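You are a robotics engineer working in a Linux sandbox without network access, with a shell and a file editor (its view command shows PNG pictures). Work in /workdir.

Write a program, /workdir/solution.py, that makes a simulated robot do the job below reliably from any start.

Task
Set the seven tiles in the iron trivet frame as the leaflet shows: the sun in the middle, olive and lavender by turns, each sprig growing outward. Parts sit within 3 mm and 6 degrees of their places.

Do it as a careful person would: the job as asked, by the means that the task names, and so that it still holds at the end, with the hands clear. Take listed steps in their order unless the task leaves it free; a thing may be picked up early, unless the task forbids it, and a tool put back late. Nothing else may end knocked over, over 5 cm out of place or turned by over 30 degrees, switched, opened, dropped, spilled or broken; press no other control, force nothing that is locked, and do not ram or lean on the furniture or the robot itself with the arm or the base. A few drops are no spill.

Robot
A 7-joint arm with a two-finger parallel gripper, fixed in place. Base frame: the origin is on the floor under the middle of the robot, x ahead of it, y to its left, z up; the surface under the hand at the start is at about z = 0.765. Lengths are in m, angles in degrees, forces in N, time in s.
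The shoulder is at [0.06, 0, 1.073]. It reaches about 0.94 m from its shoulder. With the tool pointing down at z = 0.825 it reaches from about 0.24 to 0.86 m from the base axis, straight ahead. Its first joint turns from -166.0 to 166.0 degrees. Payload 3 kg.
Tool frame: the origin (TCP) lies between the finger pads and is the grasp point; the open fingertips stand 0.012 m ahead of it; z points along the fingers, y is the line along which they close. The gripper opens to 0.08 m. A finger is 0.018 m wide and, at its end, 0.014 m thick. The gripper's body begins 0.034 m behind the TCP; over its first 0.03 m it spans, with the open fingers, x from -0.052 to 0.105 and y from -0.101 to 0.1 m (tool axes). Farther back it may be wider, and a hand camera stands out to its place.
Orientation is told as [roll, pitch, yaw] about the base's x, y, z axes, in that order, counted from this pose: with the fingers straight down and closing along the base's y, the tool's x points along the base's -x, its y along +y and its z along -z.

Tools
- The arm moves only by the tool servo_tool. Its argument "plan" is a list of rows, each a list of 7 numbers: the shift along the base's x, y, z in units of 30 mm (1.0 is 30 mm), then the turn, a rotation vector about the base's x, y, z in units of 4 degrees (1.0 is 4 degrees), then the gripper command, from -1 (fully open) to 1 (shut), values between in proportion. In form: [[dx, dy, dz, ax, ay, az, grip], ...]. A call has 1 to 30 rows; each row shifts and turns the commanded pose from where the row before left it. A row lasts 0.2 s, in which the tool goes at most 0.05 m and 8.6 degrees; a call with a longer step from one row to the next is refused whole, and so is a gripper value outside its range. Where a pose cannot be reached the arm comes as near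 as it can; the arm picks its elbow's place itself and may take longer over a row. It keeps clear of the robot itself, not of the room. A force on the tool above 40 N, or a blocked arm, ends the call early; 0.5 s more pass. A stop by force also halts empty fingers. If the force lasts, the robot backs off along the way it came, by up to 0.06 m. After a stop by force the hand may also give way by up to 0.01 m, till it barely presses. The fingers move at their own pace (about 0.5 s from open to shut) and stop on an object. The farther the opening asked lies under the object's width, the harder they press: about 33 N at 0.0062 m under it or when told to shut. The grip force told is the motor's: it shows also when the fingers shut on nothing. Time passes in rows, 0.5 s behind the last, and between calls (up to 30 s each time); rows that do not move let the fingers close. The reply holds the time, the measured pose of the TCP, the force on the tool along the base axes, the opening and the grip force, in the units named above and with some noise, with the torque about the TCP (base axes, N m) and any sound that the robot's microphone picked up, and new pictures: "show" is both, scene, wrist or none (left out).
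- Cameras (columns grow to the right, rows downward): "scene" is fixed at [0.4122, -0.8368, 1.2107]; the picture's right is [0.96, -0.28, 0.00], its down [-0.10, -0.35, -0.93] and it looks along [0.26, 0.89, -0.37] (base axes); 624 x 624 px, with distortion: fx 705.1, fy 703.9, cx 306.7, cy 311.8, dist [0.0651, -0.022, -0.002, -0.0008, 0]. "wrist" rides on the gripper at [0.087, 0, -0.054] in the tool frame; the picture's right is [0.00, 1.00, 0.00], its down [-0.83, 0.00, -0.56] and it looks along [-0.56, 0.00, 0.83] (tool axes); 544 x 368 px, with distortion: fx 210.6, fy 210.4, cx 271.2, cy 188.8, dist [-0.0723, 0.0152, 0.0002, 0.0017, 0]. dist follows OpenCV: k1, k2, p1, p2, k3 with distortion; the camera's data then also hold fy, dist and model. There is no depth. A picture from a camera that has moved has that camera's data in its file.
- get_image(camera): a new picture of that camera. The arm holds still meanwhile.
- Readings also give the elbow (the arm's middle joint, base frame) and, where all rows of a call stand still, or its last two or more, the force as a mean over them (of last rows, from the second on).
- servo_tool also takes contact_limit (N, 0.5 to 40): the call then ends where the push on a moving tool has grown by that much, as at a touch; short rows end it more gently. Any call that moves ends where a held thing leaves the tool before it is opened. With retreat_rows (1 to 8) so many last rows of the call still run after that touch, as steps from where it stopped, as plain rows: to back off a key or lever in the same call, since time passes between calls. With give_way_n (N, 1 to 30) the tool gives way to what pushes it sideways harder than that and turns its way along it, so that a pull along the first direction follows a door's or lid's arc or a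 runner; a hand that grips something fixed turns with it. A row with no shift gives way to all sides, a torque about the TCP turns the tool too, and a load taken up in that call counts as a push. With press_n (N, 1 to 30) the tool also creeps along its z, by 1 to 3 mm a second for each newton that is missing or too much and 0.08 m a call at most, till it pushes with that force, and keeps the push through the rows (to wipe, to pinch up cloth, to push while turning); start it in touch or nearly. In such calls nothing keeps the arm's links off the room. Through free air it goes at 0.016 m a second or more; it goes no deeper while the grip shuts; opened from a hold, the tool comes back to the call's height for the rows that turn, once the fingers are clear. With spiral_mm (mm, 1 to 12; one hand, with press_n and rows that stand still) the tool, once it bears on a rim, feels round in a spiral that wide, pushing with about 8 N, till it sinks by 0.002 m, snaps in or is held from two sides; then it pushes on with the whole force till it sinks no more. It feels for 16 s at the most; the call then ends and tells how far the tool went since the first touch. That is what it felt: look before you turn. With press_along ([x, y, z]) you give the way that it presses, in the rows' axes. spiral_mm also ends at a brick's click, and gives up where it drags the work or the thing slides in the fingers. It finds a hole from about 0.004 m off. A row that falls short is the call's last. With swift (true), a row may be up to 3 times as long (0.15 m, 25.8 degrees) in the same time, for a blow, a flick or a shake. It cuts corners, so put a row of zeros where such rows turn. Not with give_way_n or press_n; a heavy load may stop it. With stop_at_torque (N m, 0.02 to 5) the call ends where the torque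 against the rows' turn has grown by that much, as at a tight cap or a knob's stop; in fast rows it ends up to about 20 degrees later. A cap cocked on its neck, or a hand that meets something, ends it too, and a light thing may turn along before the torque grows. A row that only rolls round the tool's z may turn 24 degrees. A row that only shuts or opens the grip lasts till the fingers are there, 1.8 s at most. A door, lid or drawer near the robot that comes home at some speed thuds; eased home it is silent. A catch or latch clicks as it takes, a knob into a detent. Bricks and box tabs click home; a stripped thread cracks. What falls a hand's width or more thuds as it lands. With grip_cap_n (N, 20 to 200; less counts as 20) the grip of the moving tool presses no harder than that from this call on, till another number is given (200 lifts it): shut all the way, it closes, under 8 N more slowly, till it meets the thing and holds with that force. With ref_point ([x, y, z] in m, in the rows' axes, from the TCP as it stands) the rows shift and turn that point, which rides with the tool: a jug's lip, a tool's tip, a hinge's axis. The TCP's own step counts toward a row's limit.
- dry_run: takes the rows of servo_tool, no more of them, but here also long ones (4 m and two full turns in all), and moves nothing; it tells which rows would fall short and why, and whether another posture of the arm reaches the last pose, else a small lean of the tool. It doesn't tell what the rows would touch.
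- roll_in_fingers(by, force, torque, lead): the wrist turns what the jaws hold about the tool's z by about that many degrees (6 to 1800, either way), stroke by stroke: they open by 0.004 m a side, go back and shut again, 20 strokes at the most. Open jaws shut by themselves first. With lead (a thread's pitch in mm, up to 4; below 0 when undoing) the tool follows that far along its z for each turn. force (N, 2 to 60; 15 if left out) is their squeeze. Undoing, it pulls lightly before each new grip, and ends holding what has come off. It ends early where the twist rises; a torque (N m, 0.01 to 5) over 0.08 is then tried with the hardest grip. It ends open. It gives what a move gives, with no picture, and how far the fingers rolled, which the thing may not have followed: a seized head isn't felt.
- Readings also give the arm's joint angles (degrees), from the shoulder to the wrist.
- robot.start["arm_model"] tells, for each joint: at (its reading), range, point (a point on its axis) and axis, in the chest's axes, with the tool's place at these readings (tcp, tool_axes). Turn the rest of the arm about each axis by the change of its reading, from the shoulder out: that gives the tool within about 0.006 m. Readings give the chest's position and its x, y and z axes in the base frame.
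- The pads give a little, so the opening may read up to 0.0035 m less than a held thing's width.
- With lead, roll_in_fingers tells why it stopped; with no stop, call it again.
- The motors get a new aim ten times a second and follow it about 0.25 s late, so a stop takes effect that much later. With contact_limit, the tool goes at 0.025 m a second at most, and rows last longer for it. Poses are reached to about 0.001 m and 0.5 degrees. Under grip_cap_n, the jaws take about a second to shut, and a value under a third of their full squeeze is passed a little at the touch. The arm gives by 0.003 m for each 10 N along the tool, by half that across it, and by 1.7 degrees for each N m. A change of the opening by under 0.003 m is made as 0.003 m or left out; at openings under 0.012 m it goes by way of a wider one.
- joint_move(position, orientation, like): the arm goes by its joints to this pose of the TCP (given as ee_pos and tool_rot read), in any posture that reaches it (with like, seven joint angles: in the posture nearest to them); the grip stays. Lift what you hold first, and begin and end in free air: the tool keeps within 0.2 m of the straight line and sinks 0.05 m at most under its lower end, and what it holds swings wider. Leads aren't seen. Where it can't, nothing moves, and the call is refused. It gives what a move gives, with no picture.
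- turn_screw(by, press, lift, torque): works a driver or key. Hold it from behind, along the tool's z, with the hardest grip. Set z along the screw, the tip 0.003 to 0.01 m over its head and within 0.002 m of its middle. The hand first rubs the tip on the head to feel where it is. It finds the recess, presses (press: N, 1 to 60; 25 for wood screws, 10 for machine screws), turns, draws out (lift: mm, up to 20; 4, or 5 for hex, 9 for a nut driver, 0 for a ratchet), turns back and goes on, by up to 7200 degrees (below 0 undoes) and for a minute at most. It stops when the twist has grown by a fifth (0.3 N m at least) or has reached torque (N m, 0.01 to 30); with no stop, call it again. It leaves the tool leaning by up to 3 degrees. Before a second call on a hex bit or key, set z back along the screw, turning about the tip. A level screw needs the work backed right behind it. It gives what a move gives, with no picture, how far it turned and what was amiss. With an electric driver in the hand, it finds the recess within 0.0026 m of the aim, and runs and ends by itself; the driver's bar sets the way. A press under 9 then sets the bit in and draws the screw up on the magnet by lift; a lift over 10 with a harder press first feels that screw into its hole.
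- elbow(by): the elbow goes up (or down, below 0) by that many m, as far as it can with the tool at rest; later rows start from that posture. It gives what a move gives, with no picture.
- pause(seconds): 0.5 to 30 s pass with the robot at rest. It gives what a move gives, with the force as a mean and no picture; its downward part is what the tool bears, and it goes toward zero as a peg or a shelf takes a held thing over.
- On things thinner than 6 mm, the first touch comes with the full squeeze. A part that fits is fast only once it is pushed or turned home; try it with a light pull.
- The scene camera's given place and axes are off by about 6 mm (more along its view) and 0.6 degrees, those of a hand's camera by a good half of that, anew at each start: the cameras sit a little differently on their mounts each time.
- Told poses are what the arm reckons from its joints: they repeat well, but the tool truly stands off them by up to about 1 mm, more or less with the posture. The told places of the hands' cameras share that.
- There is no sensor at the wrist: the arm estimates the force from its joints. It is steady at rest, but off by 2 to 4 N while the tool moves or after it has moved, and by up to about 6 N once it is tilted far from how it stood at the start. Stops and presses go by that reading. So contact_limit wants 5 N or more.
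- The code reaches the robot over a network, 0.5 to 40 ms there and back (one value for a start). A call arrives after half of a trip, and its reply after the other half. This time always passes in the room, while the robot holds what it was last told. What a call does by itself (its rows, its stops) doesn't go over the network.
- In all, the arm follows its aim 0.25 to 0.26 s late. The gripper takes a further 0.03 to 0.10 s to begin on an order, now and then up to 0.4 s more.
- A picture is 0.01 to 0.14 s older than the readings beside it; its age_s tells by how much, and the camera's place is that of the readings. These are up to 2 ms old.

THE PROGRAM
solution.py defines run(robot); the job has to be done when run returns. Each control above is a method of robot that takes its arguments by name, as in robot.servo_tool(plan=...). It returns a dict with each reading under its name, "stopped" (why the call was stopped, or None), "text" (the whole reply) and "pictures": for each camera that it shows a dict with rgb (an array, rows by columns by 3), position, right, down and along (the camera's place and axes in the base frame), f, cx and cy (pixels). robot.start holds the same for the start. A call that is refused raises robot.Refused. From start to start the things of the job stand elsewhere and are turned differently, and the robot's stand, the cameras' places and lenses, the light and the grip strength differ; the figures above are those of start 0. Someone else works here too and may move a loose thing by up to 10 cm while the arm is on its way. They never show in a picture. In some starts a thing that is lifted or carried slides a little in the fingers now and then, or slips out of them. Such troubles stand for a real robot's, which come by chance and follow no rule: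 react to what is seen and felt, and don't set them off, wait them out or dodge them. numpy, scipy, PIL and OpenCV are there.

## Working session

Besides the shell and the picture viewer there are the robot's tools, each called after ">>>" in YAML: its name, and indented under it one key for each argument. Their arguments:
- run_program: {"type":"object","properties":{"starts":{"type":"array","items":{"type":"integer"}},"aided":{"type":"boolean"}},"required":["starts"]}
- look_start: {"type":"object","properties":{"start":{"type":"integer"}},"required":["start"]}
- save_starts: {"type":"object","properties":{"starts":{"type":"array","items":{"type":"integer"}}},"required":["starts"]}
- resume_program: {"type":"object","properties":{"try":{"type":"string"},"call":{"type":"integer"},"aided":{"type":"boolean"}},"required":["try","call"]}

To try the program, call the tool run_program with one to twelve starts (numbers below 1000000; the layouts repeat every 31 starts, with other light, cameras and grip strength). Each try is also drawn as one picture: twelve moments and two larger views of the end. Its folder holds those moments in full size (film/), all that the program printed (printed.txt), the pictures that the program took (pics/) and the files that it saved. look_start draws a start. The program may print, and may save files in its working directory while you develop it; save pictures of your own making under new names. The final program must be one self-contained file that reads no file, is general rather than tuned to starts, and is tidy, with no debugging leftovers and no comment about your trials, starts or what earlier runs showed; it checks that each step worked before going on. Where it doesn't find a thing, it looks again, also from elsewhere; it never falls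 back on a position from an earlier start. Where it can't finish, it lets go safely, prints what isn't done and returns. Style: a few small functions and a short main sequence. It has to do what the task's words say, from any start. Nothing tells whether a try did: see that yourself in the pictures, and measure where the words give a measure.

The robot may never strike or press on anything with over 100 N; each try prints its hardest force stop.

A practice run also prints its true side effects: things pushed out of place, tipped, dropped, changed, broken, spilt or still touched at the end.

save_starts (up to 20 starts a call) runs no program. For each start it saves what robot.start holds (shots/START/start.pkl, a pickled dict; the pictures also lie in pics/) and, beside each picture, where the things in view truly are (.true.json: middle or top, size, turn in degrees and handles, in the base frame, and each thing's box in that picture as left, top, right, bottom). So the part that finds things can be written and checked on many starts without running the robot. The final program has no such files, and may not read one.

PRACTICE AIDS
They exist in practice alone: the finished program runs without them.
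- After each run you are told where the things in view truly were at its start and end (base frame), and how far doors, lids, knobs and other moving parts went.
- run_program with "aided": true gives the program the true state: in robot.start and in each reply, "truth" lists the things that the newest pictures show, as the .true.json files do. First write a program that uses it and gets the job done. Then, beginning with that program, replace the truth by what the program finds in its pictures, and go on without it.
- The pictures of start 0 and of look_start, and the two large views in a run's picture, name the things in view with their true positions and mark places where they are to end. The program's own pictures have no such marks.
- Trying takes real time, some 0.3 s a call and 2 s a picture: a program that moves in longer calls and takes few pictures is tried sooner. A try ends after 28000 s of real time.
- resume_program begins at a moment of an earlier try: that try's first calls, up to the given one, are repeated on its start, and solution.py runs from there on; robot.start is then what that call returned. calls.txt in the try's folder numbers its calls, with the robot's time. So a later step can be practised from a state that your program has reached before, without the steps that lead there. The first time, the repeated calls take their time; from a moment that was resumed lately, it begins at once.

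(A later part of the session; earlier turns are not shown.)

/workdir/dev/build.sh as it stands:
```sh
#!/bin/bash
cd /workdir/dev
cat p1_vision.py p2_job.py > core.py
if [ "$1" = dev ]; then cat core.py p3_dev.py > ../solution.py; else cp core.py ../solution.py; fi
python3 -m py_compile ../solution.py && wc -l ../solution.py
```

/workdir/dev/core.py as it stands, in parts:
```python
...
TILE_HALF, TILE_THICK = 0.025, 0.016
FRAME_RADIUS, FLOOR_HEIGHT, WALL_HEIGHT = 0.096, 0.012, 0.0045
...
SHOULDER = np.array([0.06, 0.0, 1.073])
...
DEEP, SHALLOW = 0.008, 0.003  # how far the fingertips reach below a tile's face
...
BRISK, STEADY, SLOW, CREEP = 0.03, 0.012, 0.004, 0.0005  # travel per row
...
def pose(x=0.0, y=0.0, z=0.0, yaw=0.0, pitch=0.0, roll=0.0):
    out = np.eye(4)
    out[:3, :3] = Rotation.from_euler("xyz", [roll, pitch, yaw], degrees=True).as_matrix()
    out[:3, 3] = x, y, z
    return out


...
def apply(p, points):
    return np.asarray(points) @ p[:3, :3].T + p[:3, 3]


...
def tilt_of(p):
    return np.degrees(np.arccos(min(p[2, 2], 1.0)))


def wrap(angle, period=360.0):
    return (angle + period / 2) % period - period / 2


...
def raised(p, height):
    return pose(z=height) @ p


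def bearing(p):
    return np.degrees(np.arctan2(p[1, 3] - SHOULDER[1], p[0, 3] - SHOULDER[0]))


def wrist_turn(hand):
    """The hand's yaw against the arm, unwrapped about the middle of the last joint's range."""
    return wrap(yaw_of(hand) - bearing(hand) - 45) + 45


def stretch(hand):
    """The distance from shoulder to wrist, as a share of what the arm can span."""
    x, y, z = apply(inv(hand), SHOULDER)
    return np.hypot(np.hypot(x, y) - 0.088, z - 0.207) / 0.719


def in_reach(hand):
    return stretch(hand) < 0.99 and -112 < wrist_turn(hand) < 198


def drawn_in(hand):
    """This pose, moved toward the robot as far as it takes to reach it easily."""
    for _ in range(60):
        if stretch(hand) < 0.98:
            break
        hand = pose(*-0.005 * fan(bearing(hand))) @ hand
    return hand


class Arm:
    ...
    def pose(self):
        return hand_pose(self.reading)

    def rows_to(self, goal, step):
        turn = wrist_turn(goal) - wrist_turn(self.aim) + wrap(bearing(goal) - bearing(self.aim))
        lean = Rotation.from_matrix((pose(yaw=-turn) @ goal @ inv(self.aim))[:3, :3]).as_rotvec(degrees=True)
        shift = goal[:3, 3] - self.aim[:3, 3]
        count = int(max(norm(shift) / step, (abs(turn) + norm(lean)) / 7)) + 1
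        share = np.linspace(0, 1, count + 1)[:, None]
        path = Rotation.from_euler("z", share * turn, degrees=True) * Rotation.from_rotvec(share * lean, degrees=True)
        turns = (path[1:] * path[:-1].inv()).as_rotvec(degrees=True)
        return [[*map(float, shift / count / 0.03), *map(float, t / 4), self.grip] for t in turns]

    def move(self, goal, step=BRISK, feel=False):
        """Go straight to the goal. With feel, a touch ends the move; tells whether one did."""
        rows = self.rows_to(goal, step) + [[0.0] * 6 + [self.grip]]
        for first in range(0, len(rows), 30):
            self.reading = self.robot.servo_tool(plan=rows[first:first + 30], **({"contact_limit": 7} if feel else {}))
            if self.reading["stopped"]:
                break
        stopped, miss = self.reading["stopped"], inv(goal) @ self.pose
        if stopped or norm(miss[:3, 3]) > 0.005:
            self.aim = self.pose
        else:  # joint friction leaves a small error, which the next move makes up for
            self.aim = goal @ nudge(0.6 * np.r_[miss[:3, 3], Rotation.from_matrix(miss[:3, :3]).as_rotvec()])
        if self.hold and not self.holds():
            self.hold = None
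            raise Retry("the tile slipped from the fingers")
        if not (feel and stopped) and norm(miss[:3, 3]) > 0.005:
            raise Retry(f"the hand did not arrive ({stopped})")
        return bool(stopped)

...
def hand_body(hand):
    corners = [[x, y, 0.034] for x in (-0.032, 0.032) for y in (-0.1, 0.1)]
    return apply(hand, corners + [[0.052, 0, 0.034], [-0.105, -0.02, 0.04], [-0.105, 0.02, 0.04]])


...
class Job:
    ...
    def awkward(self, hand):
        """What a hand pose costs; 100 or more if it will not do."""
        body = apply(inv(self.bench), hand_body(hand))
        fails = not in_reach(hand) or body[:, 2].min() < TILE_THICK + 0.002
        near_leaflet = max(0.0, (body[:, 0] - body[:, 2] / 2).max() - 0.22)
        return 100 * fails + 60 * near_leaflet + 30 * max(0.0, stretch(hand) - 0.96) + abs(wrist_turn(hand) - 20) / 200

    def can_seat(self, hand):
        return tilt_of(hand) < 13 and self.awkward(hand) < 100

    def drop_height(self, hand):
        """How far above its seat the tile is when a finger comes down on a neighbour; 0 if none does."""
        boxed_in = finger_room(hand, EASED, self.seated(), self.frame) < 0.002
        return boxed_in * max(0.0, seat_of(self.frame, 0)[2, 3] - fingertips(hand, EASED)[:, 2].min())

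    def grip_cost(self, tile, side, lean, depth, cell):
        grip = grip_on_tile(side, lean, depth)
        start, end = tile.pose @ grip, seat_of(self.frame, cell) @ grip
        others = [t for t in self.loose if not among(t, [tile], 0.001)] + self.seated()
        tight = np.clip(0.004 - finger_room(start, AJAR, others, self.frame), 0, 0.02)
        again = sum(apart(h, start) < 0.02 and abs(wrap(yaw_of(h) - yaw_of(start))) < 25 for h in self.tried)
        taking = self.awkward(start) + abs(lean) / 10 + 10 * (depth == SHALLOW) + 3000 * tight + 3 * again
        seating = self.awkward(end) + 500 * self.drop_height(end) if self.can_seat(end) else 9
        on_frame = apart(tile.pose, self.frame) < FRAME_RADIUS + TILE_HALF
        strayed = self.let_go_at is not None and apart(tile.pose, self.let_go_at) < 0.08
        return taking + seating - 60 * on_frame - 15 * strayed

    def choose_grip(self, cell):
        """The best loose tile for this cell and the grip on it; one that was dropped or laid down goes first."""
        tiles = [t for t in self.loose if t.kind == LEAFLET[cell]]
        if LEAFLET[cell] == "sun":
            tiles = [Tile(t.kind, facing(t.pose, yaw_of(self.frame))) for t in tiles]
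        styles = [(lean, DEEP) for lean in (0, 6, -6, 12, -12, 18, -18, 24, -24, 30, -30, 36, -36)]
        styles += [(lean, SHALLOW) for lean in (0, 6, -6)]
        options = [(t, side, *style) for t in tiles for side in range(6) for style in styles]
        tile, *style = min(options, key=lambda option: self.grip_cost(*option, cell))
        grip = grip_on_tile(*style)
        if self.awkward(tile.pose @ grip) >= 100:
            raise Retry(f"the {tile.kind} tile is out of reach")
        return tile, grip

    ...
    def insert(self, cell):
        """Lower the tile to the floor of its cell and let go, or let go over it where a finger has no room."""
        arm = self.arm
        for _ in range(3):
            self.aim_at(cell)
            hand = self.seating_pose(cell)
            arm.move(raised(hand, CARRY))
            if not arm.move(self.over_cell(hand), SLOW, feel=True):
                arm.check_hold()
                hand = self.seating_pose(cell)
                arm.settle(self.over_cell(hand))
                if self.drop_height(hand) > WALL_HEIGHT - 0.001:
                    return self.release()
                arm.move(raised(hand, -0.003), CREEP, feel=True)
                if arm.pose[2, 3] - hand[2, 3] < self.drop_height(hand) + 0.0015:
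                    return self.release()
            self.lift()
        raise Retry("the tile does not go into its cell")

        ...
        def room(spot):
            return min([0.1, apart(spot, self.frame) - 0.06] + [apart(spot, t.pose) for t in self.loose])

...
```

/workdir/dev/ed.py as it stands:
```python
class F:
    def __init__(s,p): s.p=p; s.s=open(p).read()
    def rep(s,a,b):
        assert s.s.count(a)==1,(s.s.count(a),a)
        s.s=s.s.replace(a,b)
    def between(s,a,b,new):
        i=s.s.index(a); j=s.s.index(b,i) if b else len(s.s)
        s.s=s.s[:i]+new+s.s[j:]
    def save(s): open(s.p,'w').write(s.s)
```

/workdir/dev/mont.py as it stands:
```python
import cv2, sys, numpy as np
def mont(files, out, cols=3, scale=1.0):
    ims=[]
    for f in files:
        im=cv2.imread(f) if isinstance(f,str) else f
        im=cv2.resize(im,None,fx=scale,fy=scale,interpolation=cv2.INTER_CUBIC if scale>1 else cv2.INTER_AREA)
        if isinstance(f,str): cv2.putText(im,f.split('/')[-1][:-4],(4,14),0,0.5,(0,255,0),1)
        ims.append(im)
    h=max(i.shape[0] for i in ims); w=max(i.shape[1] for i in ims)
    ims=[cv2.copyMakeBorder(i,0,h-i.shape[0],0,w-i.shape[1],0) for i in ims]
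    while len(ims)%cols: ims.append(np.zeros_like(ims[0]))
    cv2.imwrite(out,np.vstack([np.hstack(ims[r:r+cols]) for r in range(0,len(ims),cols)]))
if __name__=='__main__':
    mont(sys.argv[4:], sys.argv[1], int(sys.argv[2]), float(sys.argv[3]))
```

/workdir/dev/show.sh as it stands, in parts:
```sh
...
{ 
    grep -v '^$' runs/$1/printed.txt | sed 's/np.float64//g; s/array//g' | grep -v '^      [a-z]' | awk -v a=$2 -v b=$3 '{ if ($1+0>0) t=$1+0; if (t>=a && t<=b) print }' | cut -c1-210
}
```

View /workdir/runs/018_start3123/film.png

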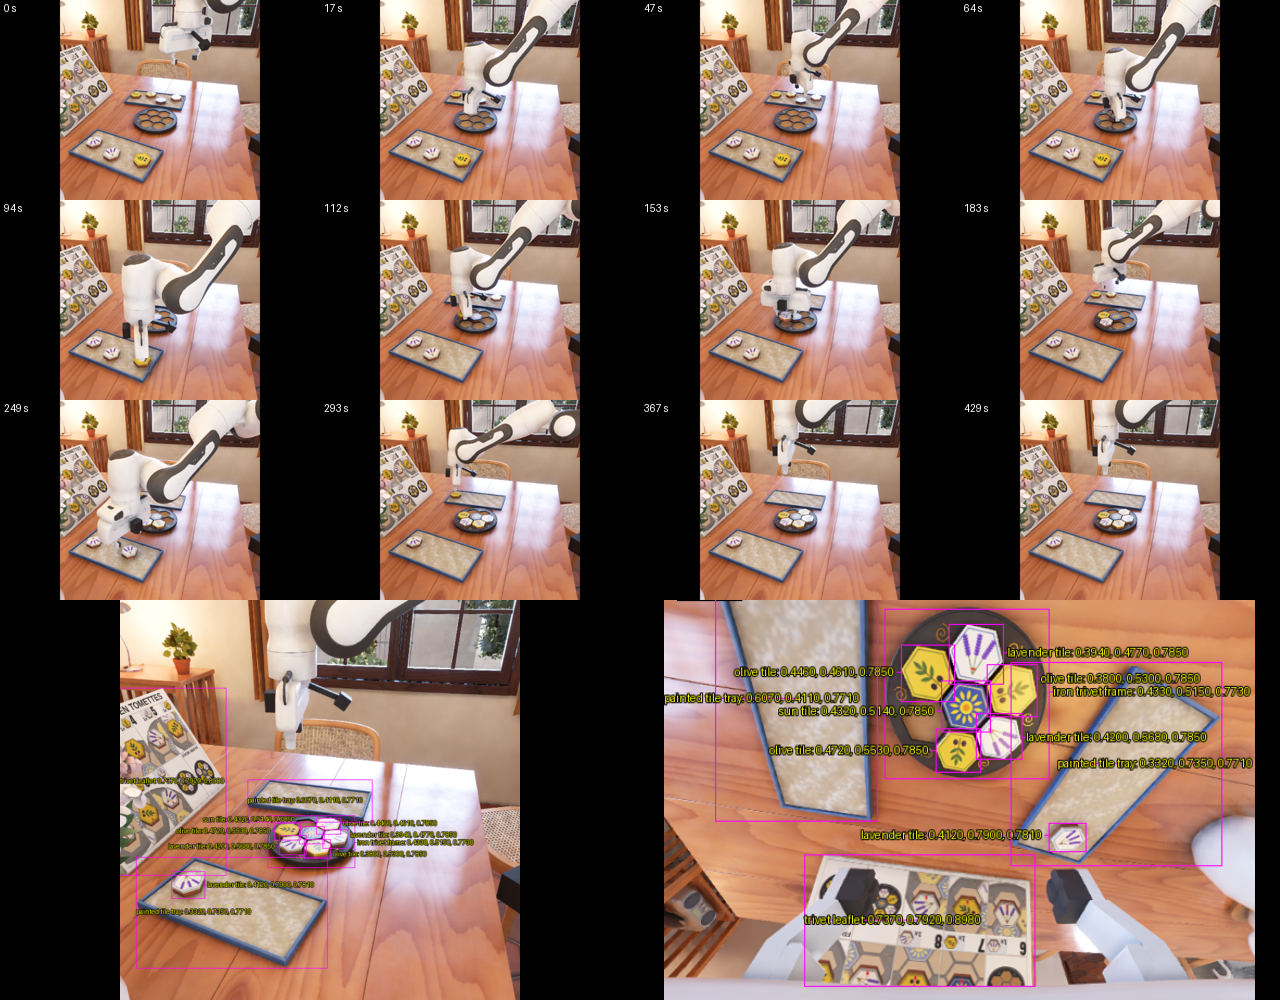

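```bash
cd /workdir/dev && ./build.sh dev
```

```text
902 ../solution.py
```

>>> run_program:
  starts: [3116,3115,3121]
  aided: true

```text
start 3116: the program ran to its end; ended at 374 s after 195 calls; force stops 0; side effects: none; picture: runs/019_start3116/film.png
truly, at the start (base frame, m): iron trivet frame middle [0.479, -0.397, 0.773], turned -136.0 degrees; sun tile middle [0.371, -0.527, 0.781], turned -126.0 degrees; olive tile middle [0.612, -0.248, 0.781], turned 47.0 degrees; lavender tile middle [0.285, -0.514, 0.781], turned 154.0 degrees; olive tile middle [0.379, -0.617, 0.781], turned -21.0 degrees; lavender tile middle [0.7, -0.269, 0.781], turned -174.0 degrees; olive tile middle [0.466, -0.631, 0.781], turned -111.0 degrees; lavender tile middle [0.77, -0.357, 0.781], turned -34.0 degrees; painted tile tray middle [0.375, -0.572, 0.771], turned -136.0 degrees
truly, at the end (base frame, m): iron trivet frame middle [0.479, -0.397, 0.773], turned -136.0 degrees; sun tile middle [0.48, -0.398, 0.785], turned -136.0 degrees; olive tile middle [0.495, -0.345, 0.785], turned -16.0 degrees; lavender tile middle [0.532, -0.384, 0.785], turned -76.0 degrees; olive tile middle [0.427, -0.41, 0.785], turned 104.0 degrees; lavender tile middle [0.442, -0.358, 0.785], turned 43.0 degrees; olive tile middle [0.517, -0.437, 0.785], turned -136.0 degrees; lavender tile middle [0.464, -0.45, 0.785], turned 164.0 degrees; painted tile tray middle [0.375, -0.572, 0.771], turned -136.0 degrees; painted tile tray middle [0.682, -0.287, 0.771], turned -134.0 degrees; trivet leaflet middle [0.7, -0.668, 0.898], turned -133.0 degrees
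SITS 3 True 0.99 [-0.1 -0.7 -0.5 -0.2  0.1 -0.1] truth oli d=[ 0.8 -0.1 -0.1] dyaw -0.8 tilt 0
SITS 4 True 0.97 [-0.4 -0.4  0.1 -0.2 -2.3 -0.3] truth lav d=[0.6 0.6 0.5] dyaw 0.0 tilt 0
SITS 5 True 0.99 [ 0.  -0.5 -0.5  0.5  0.3 -0. ] truth oli d=[-0.7  0.8 -0.1] dyaw -0.7 tilt 0
SITS 6 True 0.98 [ 0.2 -0.3 -0.1  0.1  0.7  1. ] truth lav d=[-0.5  0.6  0.3] dyaw 0.3 tilt 0
   373.7 move [ 510.3 -426.5  947.5] wt -0 err [-0.1  0.5  0.4]  False gap 0.08 [-0.9, 0.2, -0.7]  
all seven tiles are set

start 3115: the program ran to its end; ended at 383 s after 211 calls; force stops 0; side effects: none; picture: runs/019_start3115/film.png
truly, at the start (base frame, m): iron trivet frame middle [0.468, 0.48, 0.773], turned -46.0 degrees; sun tile middle [0.598, 0.372, 0.781], turned -36.0 degrees; olive tile middle [0.316, 0.578, 0.781], turned 4.0 degrees; lavender tile middle [0.584, 0.285, 0.781], turned -116.0 degrees; olive tile middle [0.687, 0.38, 0.781], turned 69.0 degrees; lavender tile middle [0.354, 0.676, 0.781], turned -86.0 degrees; olive tile middle [0.701, 0.466, 0.781], turned -21.0 degrees; lavender tile middle [0.455, 0.708, 0.781], turned -151.0 degrees
truly, at the end (base frame, m): iron trivet frame middle [0.468, 0.48, 0.773], turned -46.0 degrees; sun tile middle [0.469, 0.48, 0.785], turned -46.0 degrees; olive tile middle [0.508, 0.517, 0.785], turned -46.0 degrees; lavender tile middle [0.455, 0.533, 0.785], turned 14.0 degrees; olive tile middle [0.416, 0.494, 0.785], turned 74.0 degrees; lavender tile middle [0.429, 0.442, 0.785], turned 133.0 degrees; olive tile middle [0.48, 0.427, 0.785], turned -166.0 degrees; lavender tile middle [0.521, 0.464, 0.785], turned -104.0 degrees; painted tile tray middle [0.371, 0.658, 0.771], turned -46.0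 degrees; painted tile tray middle [0.643, 0.376, 0.771], turned -46.0 degrees; trivet leaflet middle [0.686, 0.763, 0.898], turned -47.0 degrees
 0
SITS 3 True 0.98 [-0.5 -0.9 -0.4 -0.4  0.3 -0.2] truth oli d=[-0.7  0.1  0.2] dyaw 0.7 tilt 0
SITS 4 True 0.96 [-1.  -0.  -0.   0.  -2.7 -0.7] truth lav d=[ 0.3 -0.6  0.6] dyaw 1.2 tilt 0
SITS 5 True 0.99 [-1.3  0.  -0.6  0.7  0.4  0.6] truth oli d=[ 0.9  0.8 -0. ] dyaw 1.5 tilt 0
SITS 6 True 0.96 [ 0.3  0.8 -0.   0.3  0.5  1.9] truth lav d=[-0.7  1.7  0.6] dyaw 0.8 tilt 0
   383.1 move [494.5 511.6 947.6] wt -0 err [0.8 0.  0.2]  False gap 0.0801 [-0.4, 0.7, -1.6]  
all seven tiles are set

start 3121: the program ran to its end; ended at 510 s after 253 calls; force stops 0; side effects: none; picture: runs/019_start3121/film.png
truly, at the start (base frame, m): iron trivet frame middle [0.397, 0.55, 0.773], turned -46.0 degrees; sun tile middle [0.527, 0.442, 0.781], turned -36.0 degrees; olive tile middle [0.246, 0.649, 0.781], turned 4.0 degrees; lavender tile middle [0.513, 0.356, 0.781], turned -116.0 degrees; olive tile middle [0.589, 0.403, 0.781], turned 40.0 degrees; lavender tile middle [0.283, 0.747, 0.781], turned -86.0 degrees; olive tile middle [0.645, 0.513, 0.781], turned -99.0 degrees; lavender tile middle [0.381, 0.796, 0.781], turned -54.0 degrees
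truly, at the end (base frame, m): iron trivet frame middle [0.397, 0.55, 0.773], turned -46.0 degrees; sun tile middle [0.397, 0.55, 0.785], turned -46.0 degrees; olive tile middle [0.437, 0.588, 0.785], turned -46.0 degrees; lavender tile middle [0.449, 0.535, 0.785], turned -108.0 degrees; olive tile middle [0.345, 0.565, 0.785], turned 73.0 degrees; lavender tile middle [0.384, 0.603, 0.785], turned 14.0 degrees; olive tile middle [0.41, 0.497, 0.785], turned -167.0 degrees; lavender tile middle [0.359, 0.513, 0.785], turned 134.0 degrees; painted tile tray middle [0.3, 0.729, 0.771], turned -46.0 degrees; painted tile tray middle [0.572, 0.446, 0.771], turned -46.0 degrees; trivet leaflet middle [0.625, 0.826, 0.898], turned -44.0 degrees
t 0
SITS 3 True 0.99 [ 0.3 -0.5 -0.4 -0.2  0.4 -0.6] truth oli d=[ 0.5 -0.2  0.1] dyaw 0.8 tilt 0
SITS 4 True 0.96 [-1.2 -0.5 -0.3 -0.3 -1.  -0.4] truth lav d=[ 0.6 -0.4  0.2] dyaw -0.0 tilt 0
SITS 5 True 0.99 [-0.6 -0.3 -0.6  0.8  0.2 -0.5] truth oli d=[ 1.2  0.3 -0.1] dyaw 0.8 tilt 0
SITS 6 True 0.96 [-0.5  0.3 -0.1  0.4  0.5 -1.5] truth lav d=[1.2 0.3 0.4] dyaw 0.9 tilt 0
   510.3 move [420.8 585.7 947.8] wt 0 err [ 0.4 -0.4  0. ]  False gap 0.0799 [0.7, -0.8, 0.0]  
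all seven tiles are set
```

```bash
cd /workdir && cp dev/cand_018.py solution.py; grep -H setback runs/019*/printed.txt; python3 - <<'E'
import re,glob
# seating touches: height above goal at the stop (3 mm = on the floor)
for pat in ('010*','011*','012*','013*','015*','017*','019*'):
    v=[]
    for f in glob.glob('runs/'+pat+'/printed.txt'):
        for l in open(f):
            m=re.search(r'err \[\s*(\S+)\s+(\S+)\s+(\S+)\s*\] feel True gap (\S+)',l)
            if m and 0.045<float(m[4])<0.055: v.append(float(m[3]))
    print(pat,len(v),' '.join('%.1f'%x for x in sorted(v)))
E
awk '{printf "%s:%.1f ", $1,$2-p; p=$2}' runs/018_start3116/calls.txt | cut -d' ' -f70-200; ls runs/018_start3116/pics | grep png | tr '\n' ' ' | sed 's/_wrist.png//g'
```

```text
runs/019_start3121/printed.txt:setback: the tile slipped from the fingers
runs/019_start3121/printed.txt:setback: the tile needs another grip
010* 39 2.5 2.6 2.7 2.7 2.8 2.8 2.8 2.9 2.9 2.9 3.0 3.0 3.1 3.1 3.1 3.1 3.1 3.2 3.3 3.3 3.4 3.5 3.5 3.5 3.6 3.6 3.6 3.7 3.9 4.3 4.7 5.7 5.8 5.9 5.9 6.0 6.1 6.2 6.4
011* 0 
012* 25 2.5 2.7 2.7 2.9 2.9 2.9 3.0 3.0 3.0 3.0 3.1 3.1 3.1 3.1 3.2 3.4 3.4 3.4 4.2 4.2 5.7 5.7 6.0 6.0 6.1
013* 25 2.4 2.7 2.8 2.8 2.9 2.9 2.9 3.0 3.1 3.1 3.1 3.1 3.2 3.2 3.2 3.2 3.3 3.3 3.3 3.4 3.4 3.6 3.7 5.1 5.7
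015* 14 2.7 2.8 2.9 3.0 3.0 3.0 3.1 3.1 3.2 3.2 3.2 3.4 3.7 5.3
017* 23 2.5 2.7 2.8 2.9 2.9 2.9 2.9 2.9 3.0 3.1 3.1 3.1 3.1 3.1 3.2 3.2 3.2 3.2 3.3 3.3 3.4 3.6 5.4
019* 18 2.6 2.7 2.8 2.9 3.0 3.0 3.0 3.1 3.1 3.1 3.1 3.2 3.2 3.2 3.2 3.3 4.2 6.8
70:1.5 71:2.0 72:0.7 73:1.4 74:2.1 75:0.8 76:1.1 77:1.0 78:4.6 79:1.0 80:1.5 81:0.9 82:1.2 83:0.7 84:2.4 85:0.7 86:11.9 87:0.8 88:1.3 89:1.1 90:1.8 91:0.7 92:1.1 93:1.0 94:1.0 95:0.9 96:1.5 97:1.3 98:4.6 99:0.7 100:1.4 101:2.2 102:0.7 103:1.1 104:1.0 105:0.9 106:1.0 107:3.4 108:1.3 109:1.2 110:0.7 111:1.4 112:2.1 113:0.8 114:1.1 115:3.3 116:1.4 117:1.1 118:0.8 119:1.4 120:2.1 121:0.8 122:1.1 123:3.5 124:1.3 125:1.2 126:0.7 127:2.5 128:2.8 129:3.9 130:1.0 131:1.5 132:0.9 133:1.4 134:3.2 135:0.7 136:2.5 137:0.7 138:8.6 139:0.7 140:11.1 141:0.8 142:1.1 143:1.1 144:1.8 145:0.8 146:1.0 147:1.5 148:1.6 149:2.5 150:0.8 151:1.3 152:2.1 153:0.8 154:1.1 155:0.9 156:1.0 157:2.4 158:1.4 159:1.1 160:0.8 161:1.3 162:2.2 163:0.7 164:1.1 165:3.5 166:1.3 167:1.2 168:0.7 169:1.4 170:2.1 171:0.8 172:1.1 173:0.9 174:1.0 175:3.1 176:1.4 177:1.1 178:0.8 179:2.9 180:2.7 181:2.8 182:1.0 183:1.5 184:1.0 185:1.3 186:3.2 187:0.7 188:2.7 189:0.7 190:8.4 191:0.8 192:11.4 193:0.8 194:1.1 195:1.1 196:1.8 197:0.7 198:1.2 199:1.4 200:1.6
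000_scene.png 000 001 003 006 016 019 021 024 027 030 034 041 044 057 060 074 077 080 084 090 094 103 106 109 113 122 126 135 138 144 147 153 163 165 168 171 175 180 184 191 195 200 203 211 221 223 226 228 232 238 241 251 253 256 260 265 268 276 278 281 285 290 293 301 303 305 309 316 319 326 329 332 336 342 345 353 355 357 
```

```bash
cd /workdir/dev && python3 mont.py ../pics/s3116.png 4 0.7 $(for n in 109 113 122 126 135 138 171 175 180 184 191 195 228 232 238 241; do echo ../runs/018_start3116/pics/${n}_wrist.png; done); show() { grep -v '^$' ../runs/$1/printed.txt | sed 's/np.float64//g; s/array//g' | grep -v '^      [a-z]' | awk -v a=$2 -v b=$3 '{ if ($1+0>0) t=$1+0; if (t>=a && t<=b) print }' | cut -c1-170; }; grep -n -E 'GRIP|HOLD|feel True' ../runs/019_start3116/printed.txt | sed -n 10,14p | cut -c1-170
```

```text
123:HOLD [  1.2   0.4  -3.8   0.1   0.7 -29.9] 0.98 truth lav d=[-0.1  0.5 -0.1] dyaw -0.1 tilt 0
128:HOLD [  1.1   0.3  -3.9   0.1   0.6 -30. ] 0.98 truth lav d=[ 0.3  0.4 -0.1] dyaw -0.6 tilt 1
147:GRIP 3 [ 614.  -248.3  786.7   -0.2   -0.2  137. ] [   0.    0.    4.    0.    0. -150.]
161:HOLD [ -0.7  -0.1  -3.4   0.   -0.4 150.1] 0.98 truth oli d=[-0.8  0.6 -0.2] dyaw -0.2 tilt 0
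166:HOLD [ -0.5  -0.5  -3.5   0.   -0.4 150. ] 0.98 truth oli d=[-0.6  0.3 -0.3] dyaw -0.6 tilt 1
```

View /workdir/pics/s3116.png

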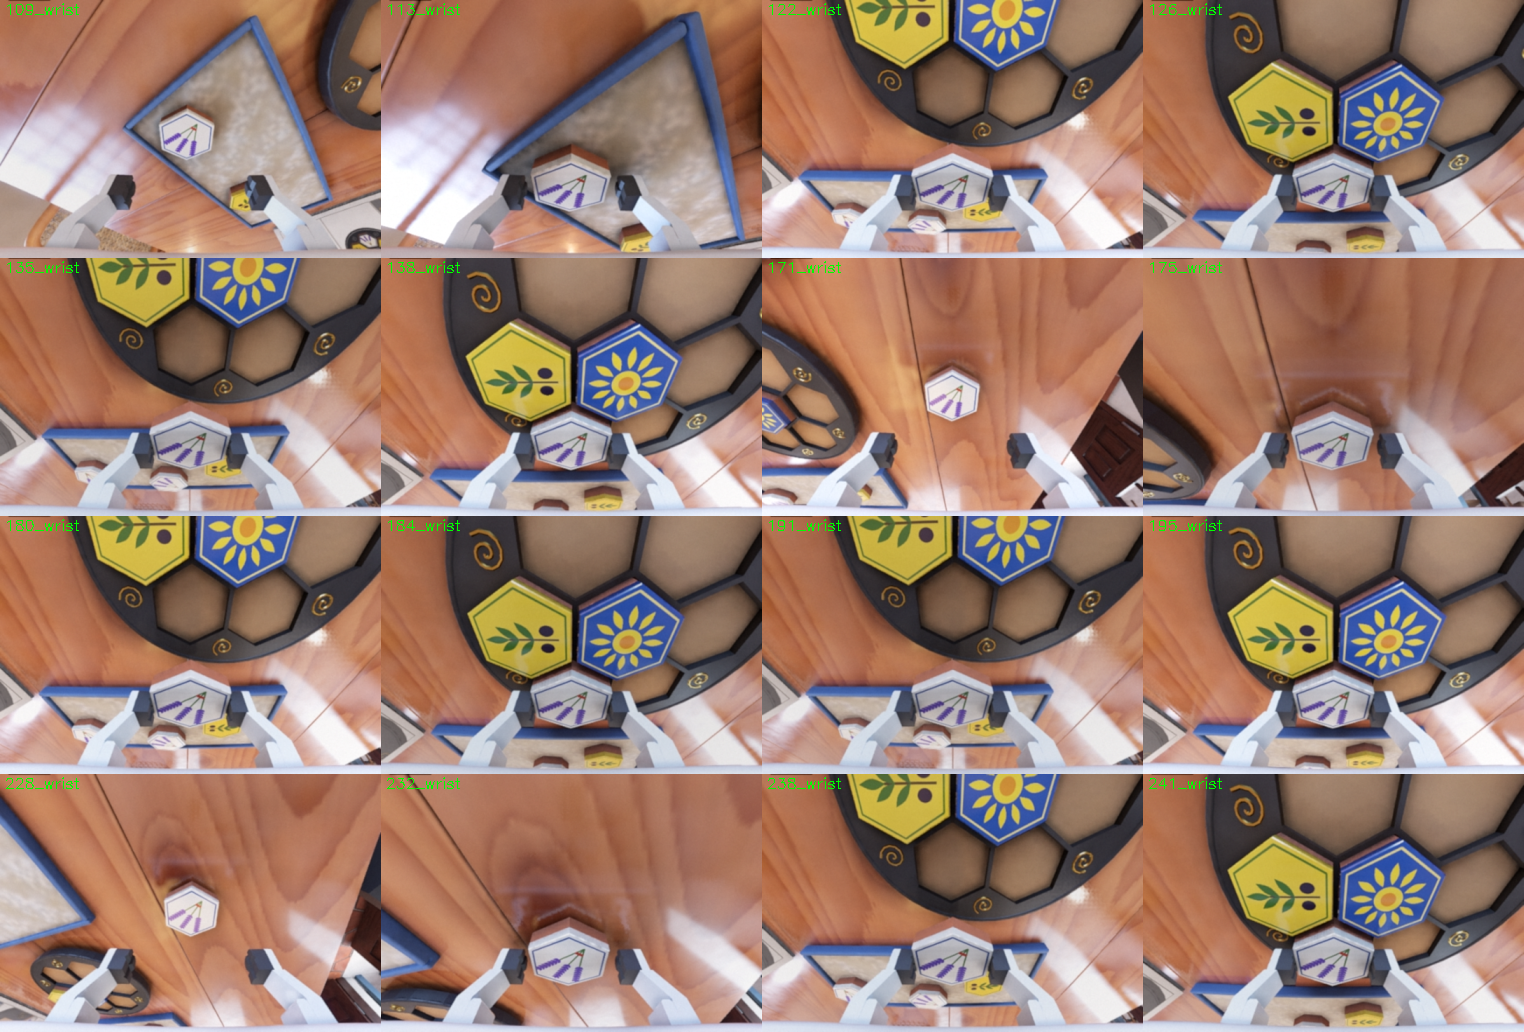

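```bash
cd /workdir && sed -n 121,143p runs/019_start3116/printed.txt | sed 's/np.float64//g; s/array//g' | cut -c1-190; echo; grep -B5 -A2 -E 'err \[ *\S+ +\S+ +[56]\.[0-9] *\] feel True gap 0.0[45]' runs/010_start10/printed.txt runs/015*/printed.txt -h | grep -v 'look #' | cut -c1-150 | head -40
```

```text
   149.6 move [ 569.1 -350.   829.4] wt 78 err [0.4 0.6 0.2]  False gap 0.0492 [-0.6, 0.3, -0.9]  
   150.4 look #22
HOLD [  1.2   0.4  -3.8   0.1   0.7 -29.9] 0.98 truth lav d=[-0.1  0.5 -0.1] dyaw -0.1 tilt 0
AIM 2 None [ 478.9 -396.5  777.4    0.     0.   -46.6]
   151.8 move [ 531.2 -385.   829.2] wt 83 err [ 0.1  0.  -0.2]  False gap 0.0492 [-0.7, -1.1, -1.2]  
   153.9 move [ 531.2 -385.   803.7] wt 83 err [ 0.4 -0.6 -0.1] feel False gap 0.0492 [-0.1, 0.4, 0.4]  
   154.7 look #23
HOLD [  1.1   0.3  -3.9   0.1   0.6 -30. ] 0.98 truth lav d=[ 0.3  0.4 -0.1] dyaw -0.6 tilt 1
   155.8 move [ 531.2 -384.9  803.7] wt 83 err [-0.   0.4 -0.1]  False gap 0.0492 [0.2, 0.1, 0.1]  
   156.8 move [ 531.2 -384.9  803.7] wt 83 err [-0.   0.3 -0.2]  False gap 0.0492 [0.2, 0.2, 0.1]  
   161.3 move [ 531.2 -384.9  794.2] wt 83 err [-0.   0.1  3. ] feel False gap 0.0492 [-0.8, 0.6, 4.9]  
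   162.7 jaws 0.056 0.0562 0.1
   164.2 move [ 531.1 -384.7  842.2] wt 83 err [-0.6  0.1 -2. ]  False gap 0.0562 [-1.5, -0.6, 0.0]  
   165.2 jaws 0.08 0.08 0.1
   166.3 move [ 567.8 -349.8  843.4] wt 78 err [ 0.4  0.3 -0.5]  False gap 0.08 [-0.9, -0.4, 0.7]  
   167.1 look #24
SITS 2 True 0.98 [-0.2  0.4  0.   0.1  1.3 -0. ] truth lav d=[-0.4  0.4  0.4] dyaw -0.7 tilt 0
set tile 3 of 7 (lavender)
   170.7 move [ 494.3 -420.3 1017.4] wt 0 err [-0.2  0.4  0.2]  False gap 0.08 [0.2, -0.3, -0.2]  
   171.4 look #25
FOLLOW True [ 478.9 -396.5  777.4    0.     0.   -46.6]
SURVEY olive None [ 478.9 -396.5  777.4    0.     0.   -46.6] 
      olive [ 614.  -248.3  786.7   -0.2   -0.2  137. ] 0.99 truth oli d=[ 2.  -0.3 -2.3] dyaw 0.0 tilt 0 

   348.2 move [519.8 464.5 808.5] wt 28 err [ 0.4 -0.8  0.5]  False gap 0.049 [0.5, -0.8, -1.6]  
   349.1 move [519.8 464.5 808.5] wt 28 err [-0.3  0.4  0.1]  False gap 0.049 [0.4, -1.3, -1.4]  
   350.0 move [519.8 464.5 808.5] wt 28 err [ 0.3 -0.8 -0. ]  False gap 0.049 [0.0, -0.9, -1.5]  
   351.0 move [519.8 464.5 808.5] wt 28 err [ 0.3  0.  -0.6]  False gap 0.049 [-0.4, -1.5, -1.1]  
   351.9 move [519.8 464.5 808.5] wt 28 err [-0.5  0.4  0.6]  False gap 0.049 [-0.2, -1.9, -0.8]  
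   354.2 move [519.8 464.5 799. ] wt 28 err [-0.1  0.4  5.9] feel True gap 0.049 [0.2, -2.8, 0.6] stopped in row 9: the force on the tool changed by a
   355.1 jaws 0.056 0.056 0.0
   356.7 move [519.7 465.  849.9] wt 28 err [-0.3 -0.3  0.1]  False gap 0.056 [0.3, -1.5, -1.2]  
--
   119.5 move [674.1 -43.  829.3] wt -27 err [ 0.7 -0.8  0.3]  False gap 0.0495 [2.2, 2.0, 0.0]  
   121.6 move [674.1 -43.  803.8] wt -27 err [-0.3 -0.2  0.1] feel False gap 0.0495 [0.0, 1.7, -1.4]  
HOLD [ 0.5 -0.4 -4.5 -0.2  0.3 30.1] 0.98 truth oli d=[-0.1  0.3  0.4] dyaw -0.5 tilt 0
   123.4 move [673.6 -42.9 804.3] wt -27 err [ 0.1 -0.2 -0.3]  False gap 0.0495 [0.1, 1.9, -1.5]  
   126.7 move [673.6 -42.9 794.8] wt -27 err [0.1 0.1 5.3] feel True gap 0.0493 [0.0, 0.9, 1.8] stopped in row 14: the force on the tool changed by as
   128.0 move [673.7 -42.8 829.8] wt -27 err [-0.5  0.2 -0.3]  False gap 0.0493 [0.8, 2.3, -0.7]  
   129.1 move [716.3 -69.  829.8] wt -25 err [-0.1 -0.6 -0.1]  False gap 0.0493 [-0.1, 5.0, -1.5]  
```

```bash
cd /workdir/dev && cat core.py > ../solution.py && cat >> ../solution.py <<'E'

def run(robot):
    arm=Arm(robot)
    np.set_printoptions(precision=1, suppress=True, linewidth=200)
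    def at(s,wt,lean,z=0.87,b=20):
        for r in np.arange(0.6,1.0,0.0005):
            h=pose(SHOULDER[0],yaw=b)@pose(r,0,z,wt,pitch=lean)
            if stretch(h)>=s: return h,r
    arm.move(pose(0.5,0.1,1.0,20))
    for wt,lean in [(21,-24),(-39,-18),(-108,0),(-114,0),(-118,0),(21,0),(141,30),(198,30),(203,30),(207,30),(207,0),(180,42)]:
        arm.move(at(0.95,wt,lean,0.92)[0])
        for s in (0.985,0.992,0.996):
            h,r=at(s,wt,lean)
            try: arm.move(h); t=arm.move(raised(h,-0.0)@pose(z=-0.0),SLOW,feel=True); w=''
            except Retry as e: w=str(e)[:40]; t=None
            m=inv(h)@arm.pose
            print(wt,lean,s,'r %.3f'%r,'%.1f mm %.1f deg'%(norm(m[:3,3])*1e3,np.degrees(Rotation.from_matrix(m[:3,:3]).magnitude())),'j4,j7',arm.reading['joint angles'][3],arm.reading['joint angles'][6],'F%.0f'%norm(arm.reading['ft_force']),t,w)
        arm.move(at(0.95,wt,lean,0.92)[0])
    print('\n'*2000)
E
sed -i 's/def at(s,wt,lean,z=0.87,b=20)/def at(s,wt,lean,z=0.87,b=0)/' ../solution.py
```

```text
(no output)
```

>>> run_program:
  starts: [23]
  aided: true

```text
start 23: the program crashed; ended at 67 s after 50 calls; force stops 0; side effects: none; picture: runs/020_start23/film.png
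truly, at the start (base frame, m): iron trivet frame middle [0.433, 0.515, 0.773], turned -46.0 degrees; sun tile middle [0.563, 0.407, 0.781], turned -36.0 degrees; olive tile middle [0.236, 0.682, 0.781], turned -54.0 degrees; lavender tile middle [0.549, 0.32, 0.781], turned -116.0 degrees; olive tile middle [0.652, 0.415, 0.781], turned 69.0 degrees; lavender tile middle [0.318, 0.757, 0.781], turned -97.0 degrees; olive tile middle [0.689, 0.488, 0.781], turned 127.0 degrees; lavender tile middle [0.412, 0.79, 0.781], turned 87.0 degrees; painted tile tray middle [0.607, 0.411, 0.771], turned -46.0 degrees; painted tile tray middle [0.332, 0.736, 0.771], turned -57.0 degrees
truly, at the end (base frame, m): iron trivet frame middle [0.433, 0.515, 0.773], turned -46.0 degrees; sun tile middle [0.563, 0.407, 0.781], turned -36.0 degrees; lavender tile middle [0.549, 0.32, 0.781], turned -116.0 degrees; olive tile middle [0.652, 0.415, 0.781], turned 69.0 degrees; olive tile middle [0.689, 0.488, 0.781], turned 127.0 degrees
21 -24 0.985 r 0.866 0.4 mm 0.4 deg j4,j7 46.0 -36.0 F1 False 
21 -24 0.992 r 0.871 0.6 mm 0.1 deg j4,j7 40.4 -35.0 F2 False 
21 -24 0.996 r 0.874 0.3 mm 0.0 deg j4,j7 36.2 -33.8 F3 False 
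-39 -18 0.985 r 0.842 1.0 mm 0.4 deg j4,j7 46.6 34.1 F2 False 
-39 -18 0.992 r 0.847 0.2 mm 0.3 deg j4,j7 39.8 35.8 F1 False 
-39 -18 0.996 r 0.850 0.6 mm 0.2 deg j4,j7 35.8 36.2 F1 False 
-108 0 0.985 r 0.796 0.7 mm 0.2 deg j4,j7 43.6 95.7 F1 False 
-108 0 0.992 r 0.801 0.8 mm 0.2 deg j4,j7 38.6 97.2 F2 False 
-108 0 0.996 r 0.804 0.8 mm 0.3 deg j4,j7 33.7 99.0 F1 False 
-114 0 0.985 r 0.796 0.7 mm 0.2 deg j4,j7 44.8 102.0 F2 False 
-114 0 0.992 r 0.801 0.8 mm 0.2 deg j4,j7 39.1 103.1 F1 False 
-114 0 0.996 r 0.804 0.4 mm 0.2 deg j4,j7 33.7 105.1 F1 False 
-118 0 0.985 r 0.796 0.6 mm 0.3 deg j4,j7 44.2 105.6 F1 False 
-118 0 0.992 r 0.801 0.8 mm 0.3 deg j4,j7 38.2 107.5 F1 False 
-118 0 0.996 r 0.804 0.6 mm 0.3 deg j4,j7 32.2 109.0 F0 False 
21 0 0.985 r 0.796 0.2 mm 0.2 deg j4,j7 45.1 -29.1 F2 False 
21 0 0.992 r 0.801 0.6 mm 0.2 deg j4,j7 41.9 -28.4 F1 False 
21 0 0.996 r 0.804 0.8 mm 0.2 deg j4,j7 35.9 -27.3 F1 False 
Traceback (most recent call last):
  File "solution.py", line 861, in run
    arm.move(at(0.95,wt,lean,0.92)[0])
    ~~~~~~~~^^^^^^^^^^^^^^^^^^^^^^^^^^
  File "solution.py", line 468, in move
    raise Retry(f"the hand did not arrive ({stopped})")
<run_path>.Retry: the hand did not arrive (None)
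```

```bash
cd /workdir && cp dev/cand_018.py solution.py; grep -v '^$' runs/020_start23/printed.txt
```

```text
21 -24 0.985 r 0.866 0.4 mm 0.4 deg j4,j7 46.0 -36.0 F1 False 
21 -24 0.992 r 0.871 0.6 mm 0.1 deg j4,j7 40.4 -35.0 F2 False 
21 -24 0.996 r 0.874 0.3 mm 0.0 deg j4,j7 36.2 -33.8 F3 False 
-39 -18 0.985 r 0.842 1.0 mm 0.4 deg j4,j7 46.6 34.1 F2 False 
-39 -18 0.992 r 0.847 0.2 mm 0.3 deg j4,j7 39.8 35.8 F1 False 
-39 -18 0.996 r 0.850 0.6 mm 0.2 deg j4,j7 35.8 36.2 F1 False 
-108 0 0.985 r 0.796 0.7 mm 0.2 deg j4,j7 43.6 95.7 F1 False 
-108 0 0.992 r 0.801 0.8 mm 0.2 deg j4,j7 38.6 97.2 F2 False 
-108 0 0.996 r 0.804 0.8 mm 0.3 deg j4,j7 33.7 99.0 F1 False 
-114 0 0.985 r 0.796 0.7 mm 0.2 deg j4,j7 44.8 102.0 F2 False 
-114 0 0.992 r 0.801 0.8 mm 0.2 deg j4,j7 39.1 103.1 F1 False 
-114 0 0.996 r 0.804 0.4 mm 0.2 deg j4,j7 33.7 105.1 F1 False 
-118 0 0.985 r 0.796 0.6 mm 0.3 deg j4,j7 44.2 105.6 F1 False 
-118 0 0.992 r 0.801 0.8 mm 0.3 deg j4,j7 38.2 107.5 F1 False 
-118 0 0.996 r 0.804 0.6 mm 0.3 deg j4,j7 32.2 109.0 F0 False 
21 0 0.985 r 0.796 0.2 mm 0.2 deg j4,j7 45.1 -29.1 F2 False 
21 0 0.992 r 0.801 0.6 mm 0.2 deg j4,j7 41.9 -28.4 F1 False 
21 0 0.996 r 0.804 0.8 mm 0.2 deg j4,j7 35.9 -27.3 F1 False 
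Traceback (most recent call last):
  File "solution.py", line 861, in run
    arm.move(at(0.95,wt,lean,0.92)[0])
    ~~~~~~~~^^^^^^^^^^^^^^^^^^^^^^^^^^
  File "solution.py", line 468, in move
    raise Retry(f"the hand did not arrive ({stopped})")
<run_path>.Retry: the hand did not arrive (None)
```

```bash
cd /workdir/dev && python3 - <<'E'
from ed import F
f=F('p2_job.py')
f.between('    def rows_to(self','    def move(self','''    def rows_to(self, goal, step):
        """Rows that spin the hand about its own axis, within the wrist's range, while that axis swings to the goal."""
        spin = wrist_turn(goal) - wrist_turn(self.aim) + wrap(bearing(goal) - bearing(self.aim))
        swing = Rotation.from_matrix((goal @ inv(self.aim @ pose(yaw=spin)))[:3, :3]).as_rotvec(degrees=True)
        shift = goal[:3, 3] - self.aim[:3, 3]
        count = int(max(norm(shift) / step, (abs(spin) + norm(swing)) / 7)) + 1
        share = np.linspace(0, 1, count + 1)[:, None]
        path = Rotation.from_rotvec(share * swing, True) * Rotation.from_rotvec(share * spin * self.aim[:3, 2], True)
        turns = (path[1:] * path[:-1].inv()).as_rotvec(degrees=True)
        return [[*map(float, shift / count / 0.03), *map(float, t / 4), self.grip] for t in turns]

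''')
f.between('def in_reach(hand):','def drawn_in(','''def strain(hand):
    """How near a pose comes to the limits of the arm and the wrist: 0 within easy reach, 1 at a limit."""
    return max(0.0, (stretch(hand) - 0.988) / 0.008, (abs(wrist_turn(hand) - 42) - 153) / 9)


''')
f.between('        body = apply(inv(self.bench), hand_body(hand))','    def drop_height(','''        x, _, z = apply(inv(self.bench), hand_body(hand)).T
        fails = strain(hand) > 1 or z.min() < WALL_HEIGHT
        near_things = 60 * max(0.0, (x - z / 2).max() - 0.22) + 700 * max(0.0, TILE_THICK + 0.002 - z.min())
        near_limits = 6 * strain(hand) + 30 * max(0.0, stretch(hand) - 0.96) + abs(wrist_turn(hand) - 20) / 200
        return 100 * fails + near_things + near_limits

''')
f.rep('''def drawn_in(hand):''','''def can_seat(hand):
    return tilt_of(hand) < 13 and strain(hand) < 0.25


def drawn_in(hand):''')
f.s=f.s.replace('self.can_seat(','can_seat(')
f.rep('''        styles = [(lean, DEEP) for lean in (0, 6, -6, 12, -12, 18, -18, 24, -24, 30, -30, 36, -36)]
        styles += [(lean, SHALLOW) for lean in (0, 6, -6)]
''','''        styles = [(lean, DEEP) for lean in range(-42, 43, 6)] + [(lean, SHALLOW) for lean in (-6, 0, 6)]
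''')
f.rep('''                if arm.pose[2, 3] - hand[2, 3] < self.drop_height(hand) + 0.0015:
''','''                if arm.pose[2, 3] - hand[2, 3] < WALL_HEIGHT:
''')
f.rep('''"""Lower the tile to the floor of its cell and let go, or let go over it where a finger has no room."""''','''"""Lower the tile between its cell's walls and let go, or let go just over them where a finger has no room."""''')
f.save()
E
./build.sh; awk 'length>120' core.py; cat > p5_probe.py <<'E'

def run(robot):
    arm=Arm(robot)
    def at(s,wt,lean,z=0.87,b=0):
        for r in np.arange(0.6,1.0,0.0005):
            h=pose(SHOULDER[0],yaw=b)@pose(r,0,z,wt,pitch=lean)
            if stretch(h)>=s: return h,r
    arm.move(pose(0.5,0.1,1.0,20))
    for wt,lean in [(21,0),(141,30),(198,30),(204,30),(204,0),(180,42),(21,-24),(160,36),(-120,0),(0,0)]:
        for s in (0.97,0.996):
            h,r=at(s,wt,lean)
            try: arm.move(h); w=''
            except Retry as e: w=str(e)[:40]
            m=inv(h)@arm.pose
            print(wt,lean,s,'r %.3f'%r,'%.1f mm %.1f deg'%(norm(m[:3,3])*1e3,np.degrees(Rotation.from_matrix(m[:3,:3]).magnitude())),'j4,j7',arm.reading['joint angles'][3],arm.reading['joint angles'][6],w)
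        try: arm.move(at(0.95,wt,lean,0.92)[0])
        except Retry as e: print('back',e)
    print('\n'*2000)
E
cat p5_probe.py >> ../solution.py
```

```text
853 ../solution.py
```

>>> run_program:
  starts: [23]
  aided: true

```text
start 23: the program ran to its end; ended at 70 s after 32 calls; force stops 0; side effects: none; picture: runs/021_start23/film.png
truly, at the start (base frame, m): iron trivet frame middle [0.433, 0.515, 0.773], turned -46.0 degrees; sun tile middle [0.563, 0.407, 0.781], turned -36.0 degrees; olive tile middle [0.236, 0.682, 0.781], turned -54.0 degrees; lavender tile middle [0.549, 0.32, 0.781], turned -116.0 degrees; olive tile middle [0.652, 0.415, 0.781], turned 69.0 degrees; lavender tile middle [0.318, 0.757, 0.781], turned -97.0 degrees; olive tile middle [0.689, 0.488, 0.781], turned 127.0 degrees; lavender tile middle [0.412, 0.79, 0.781], turned 87.0 degrees; painted tile tray middle [0.607, 0.411, 0.771], turned -46.0 degrees; painted tile tray middle [0.332, 0.736, 0.771], turned -57.0 degrees
truly, at the end (base frame, m): iron trivet frame middle [0.433, 0.515, 0.773], turned -46.0 degrees; sun tile middle [0.563, 0.407, 0.781], turned -36.0 degrees; olive tile middle [0.236, 0.682, 0.781], turned -54.0 degrees; lavender tile middle [0.549, 0.32, 0.781], turned -116.0 degrees; olive tile middle [0.652, 0.415, 0.781], turned 69.0 degrees; lavender tile middle [0.318, 0.757, 0.781], turned -97.0 degrees; olive tile middle [0.689, 0.488, 0.781], turned 127.0 degrees; lavender tile middle [0.412, 0.79, 0.781], turned 87.0 degrees
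eg j4,j7 54.6 -167.7 
180 42 0.996 r 0.912 0.1 mm 0.4 deg j4,j7 35.9 -172.0 
21 -24 0.97 r 0.856 1.1 mm 0.3 deg j4,j7 54.6 -33.8 
21 -24 0.996 r 0.874 0.6 mm 0.1 deg j4,j7 35.4 -30.4 
160 36 0.97 r 0.880 0.8 mm 0.3 deg j4,j7 54.4 -141.1 
160 36 0.996 r 0.899 1.2 mm 0.3 deg j4,j7 38.0 -144.6 
-120 0 0.97 r 0.785 1.7 mm 0.2 deg j4,j7 52.7 108.4 
-120 0 0.996 r 0.804 0.3 mm 0.3 deg j4,j7 34.8 112.3 
0 0 0.97 r 0.785 0.8 mm 0.4 deg j4,j7 53.8 -6.1 
0 0 0.996 r 0.804 0.3 mm 0.3 deg j4,j7 35.0 -3.8
```

```bash
cd /workdir && cp dev/cand_018.py solution.py; grep -v '^$' runs/021_start23/printed.txt
```

```text
21 0 0.97 r 0.785 0.5 mm 0.2 deg j4,j7 55.1 -29.4 
21 0 0.996 r 0.804 1.0 mm 0.1 deg j4,j7 36.9 -26.6 
141 30 0.97 r 0.855 1.0 mm 0.1 deg j4,j7 55.6 -127.9 
141 30 0.996 r 0.874 0.8 mm 0.1 deg j4,j7 38.7 -129.3 
198 30 0.97 r 0.870 1.0 mm 0.1 deg j4,j7 54.7 -201.9 
198 30 0.996 r 0.889 0.7 mm 0.2 deg j4,j7 37.0 -202.2 
204 30 0.97 r 0.867 0.7 mm 0.3 deg j4,j7 54.9 -206.3 
204 30 0.996 r 0.886 0.7 mm 0.1 deg j4,j7 37.7 -207.8 
204 0 0.97 r 0.785 0.4 mm 0.2 deg j4,j7 54.4 -196.9 
204 0 0.996 r 0.804 1.0 mm 0.2 deg j4,j7 35.0 -199.3 
180 42 0.97 r 0.893 0.6 mm 0.4 deg j4,j7 54.6 -167.7 
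180 42 0.996 r 0.912 0.1 mm 0.4 deg j4,j7 35.9 -172.0 
21 -24 0.97 r 0.856 1.1 mm 0.3 deg j4,j7 54.6 -33.8 
21 -24 0.996 r 0.874 0.6 mm 0.1 deg j4,j7 35.4 -30.4 
160 36 0.97 r 0.880 0.8 mm 0.3 deg j4,j7 54.4 -141.1 
160 36 0.996 r 0.899 1.2 mm 0.3 deg j4,j7 38.0 -144.6 
-120 0 0.97 r 0.785 1.7 mm 0.2 deg j4,j7 52.7 108.4 
-120 0 0.996 r 0.804 0.3 mm 0.3 deg j4,j7 34.8 112.3 
0 0 0.97 r 0.785 0.8 mm 0.4 deg j4,j7 53.8 -6.1 
0 0 0.996 r 0.804 0.3 mm 0.3 deg j4,j7 35.0 -3.8 
```

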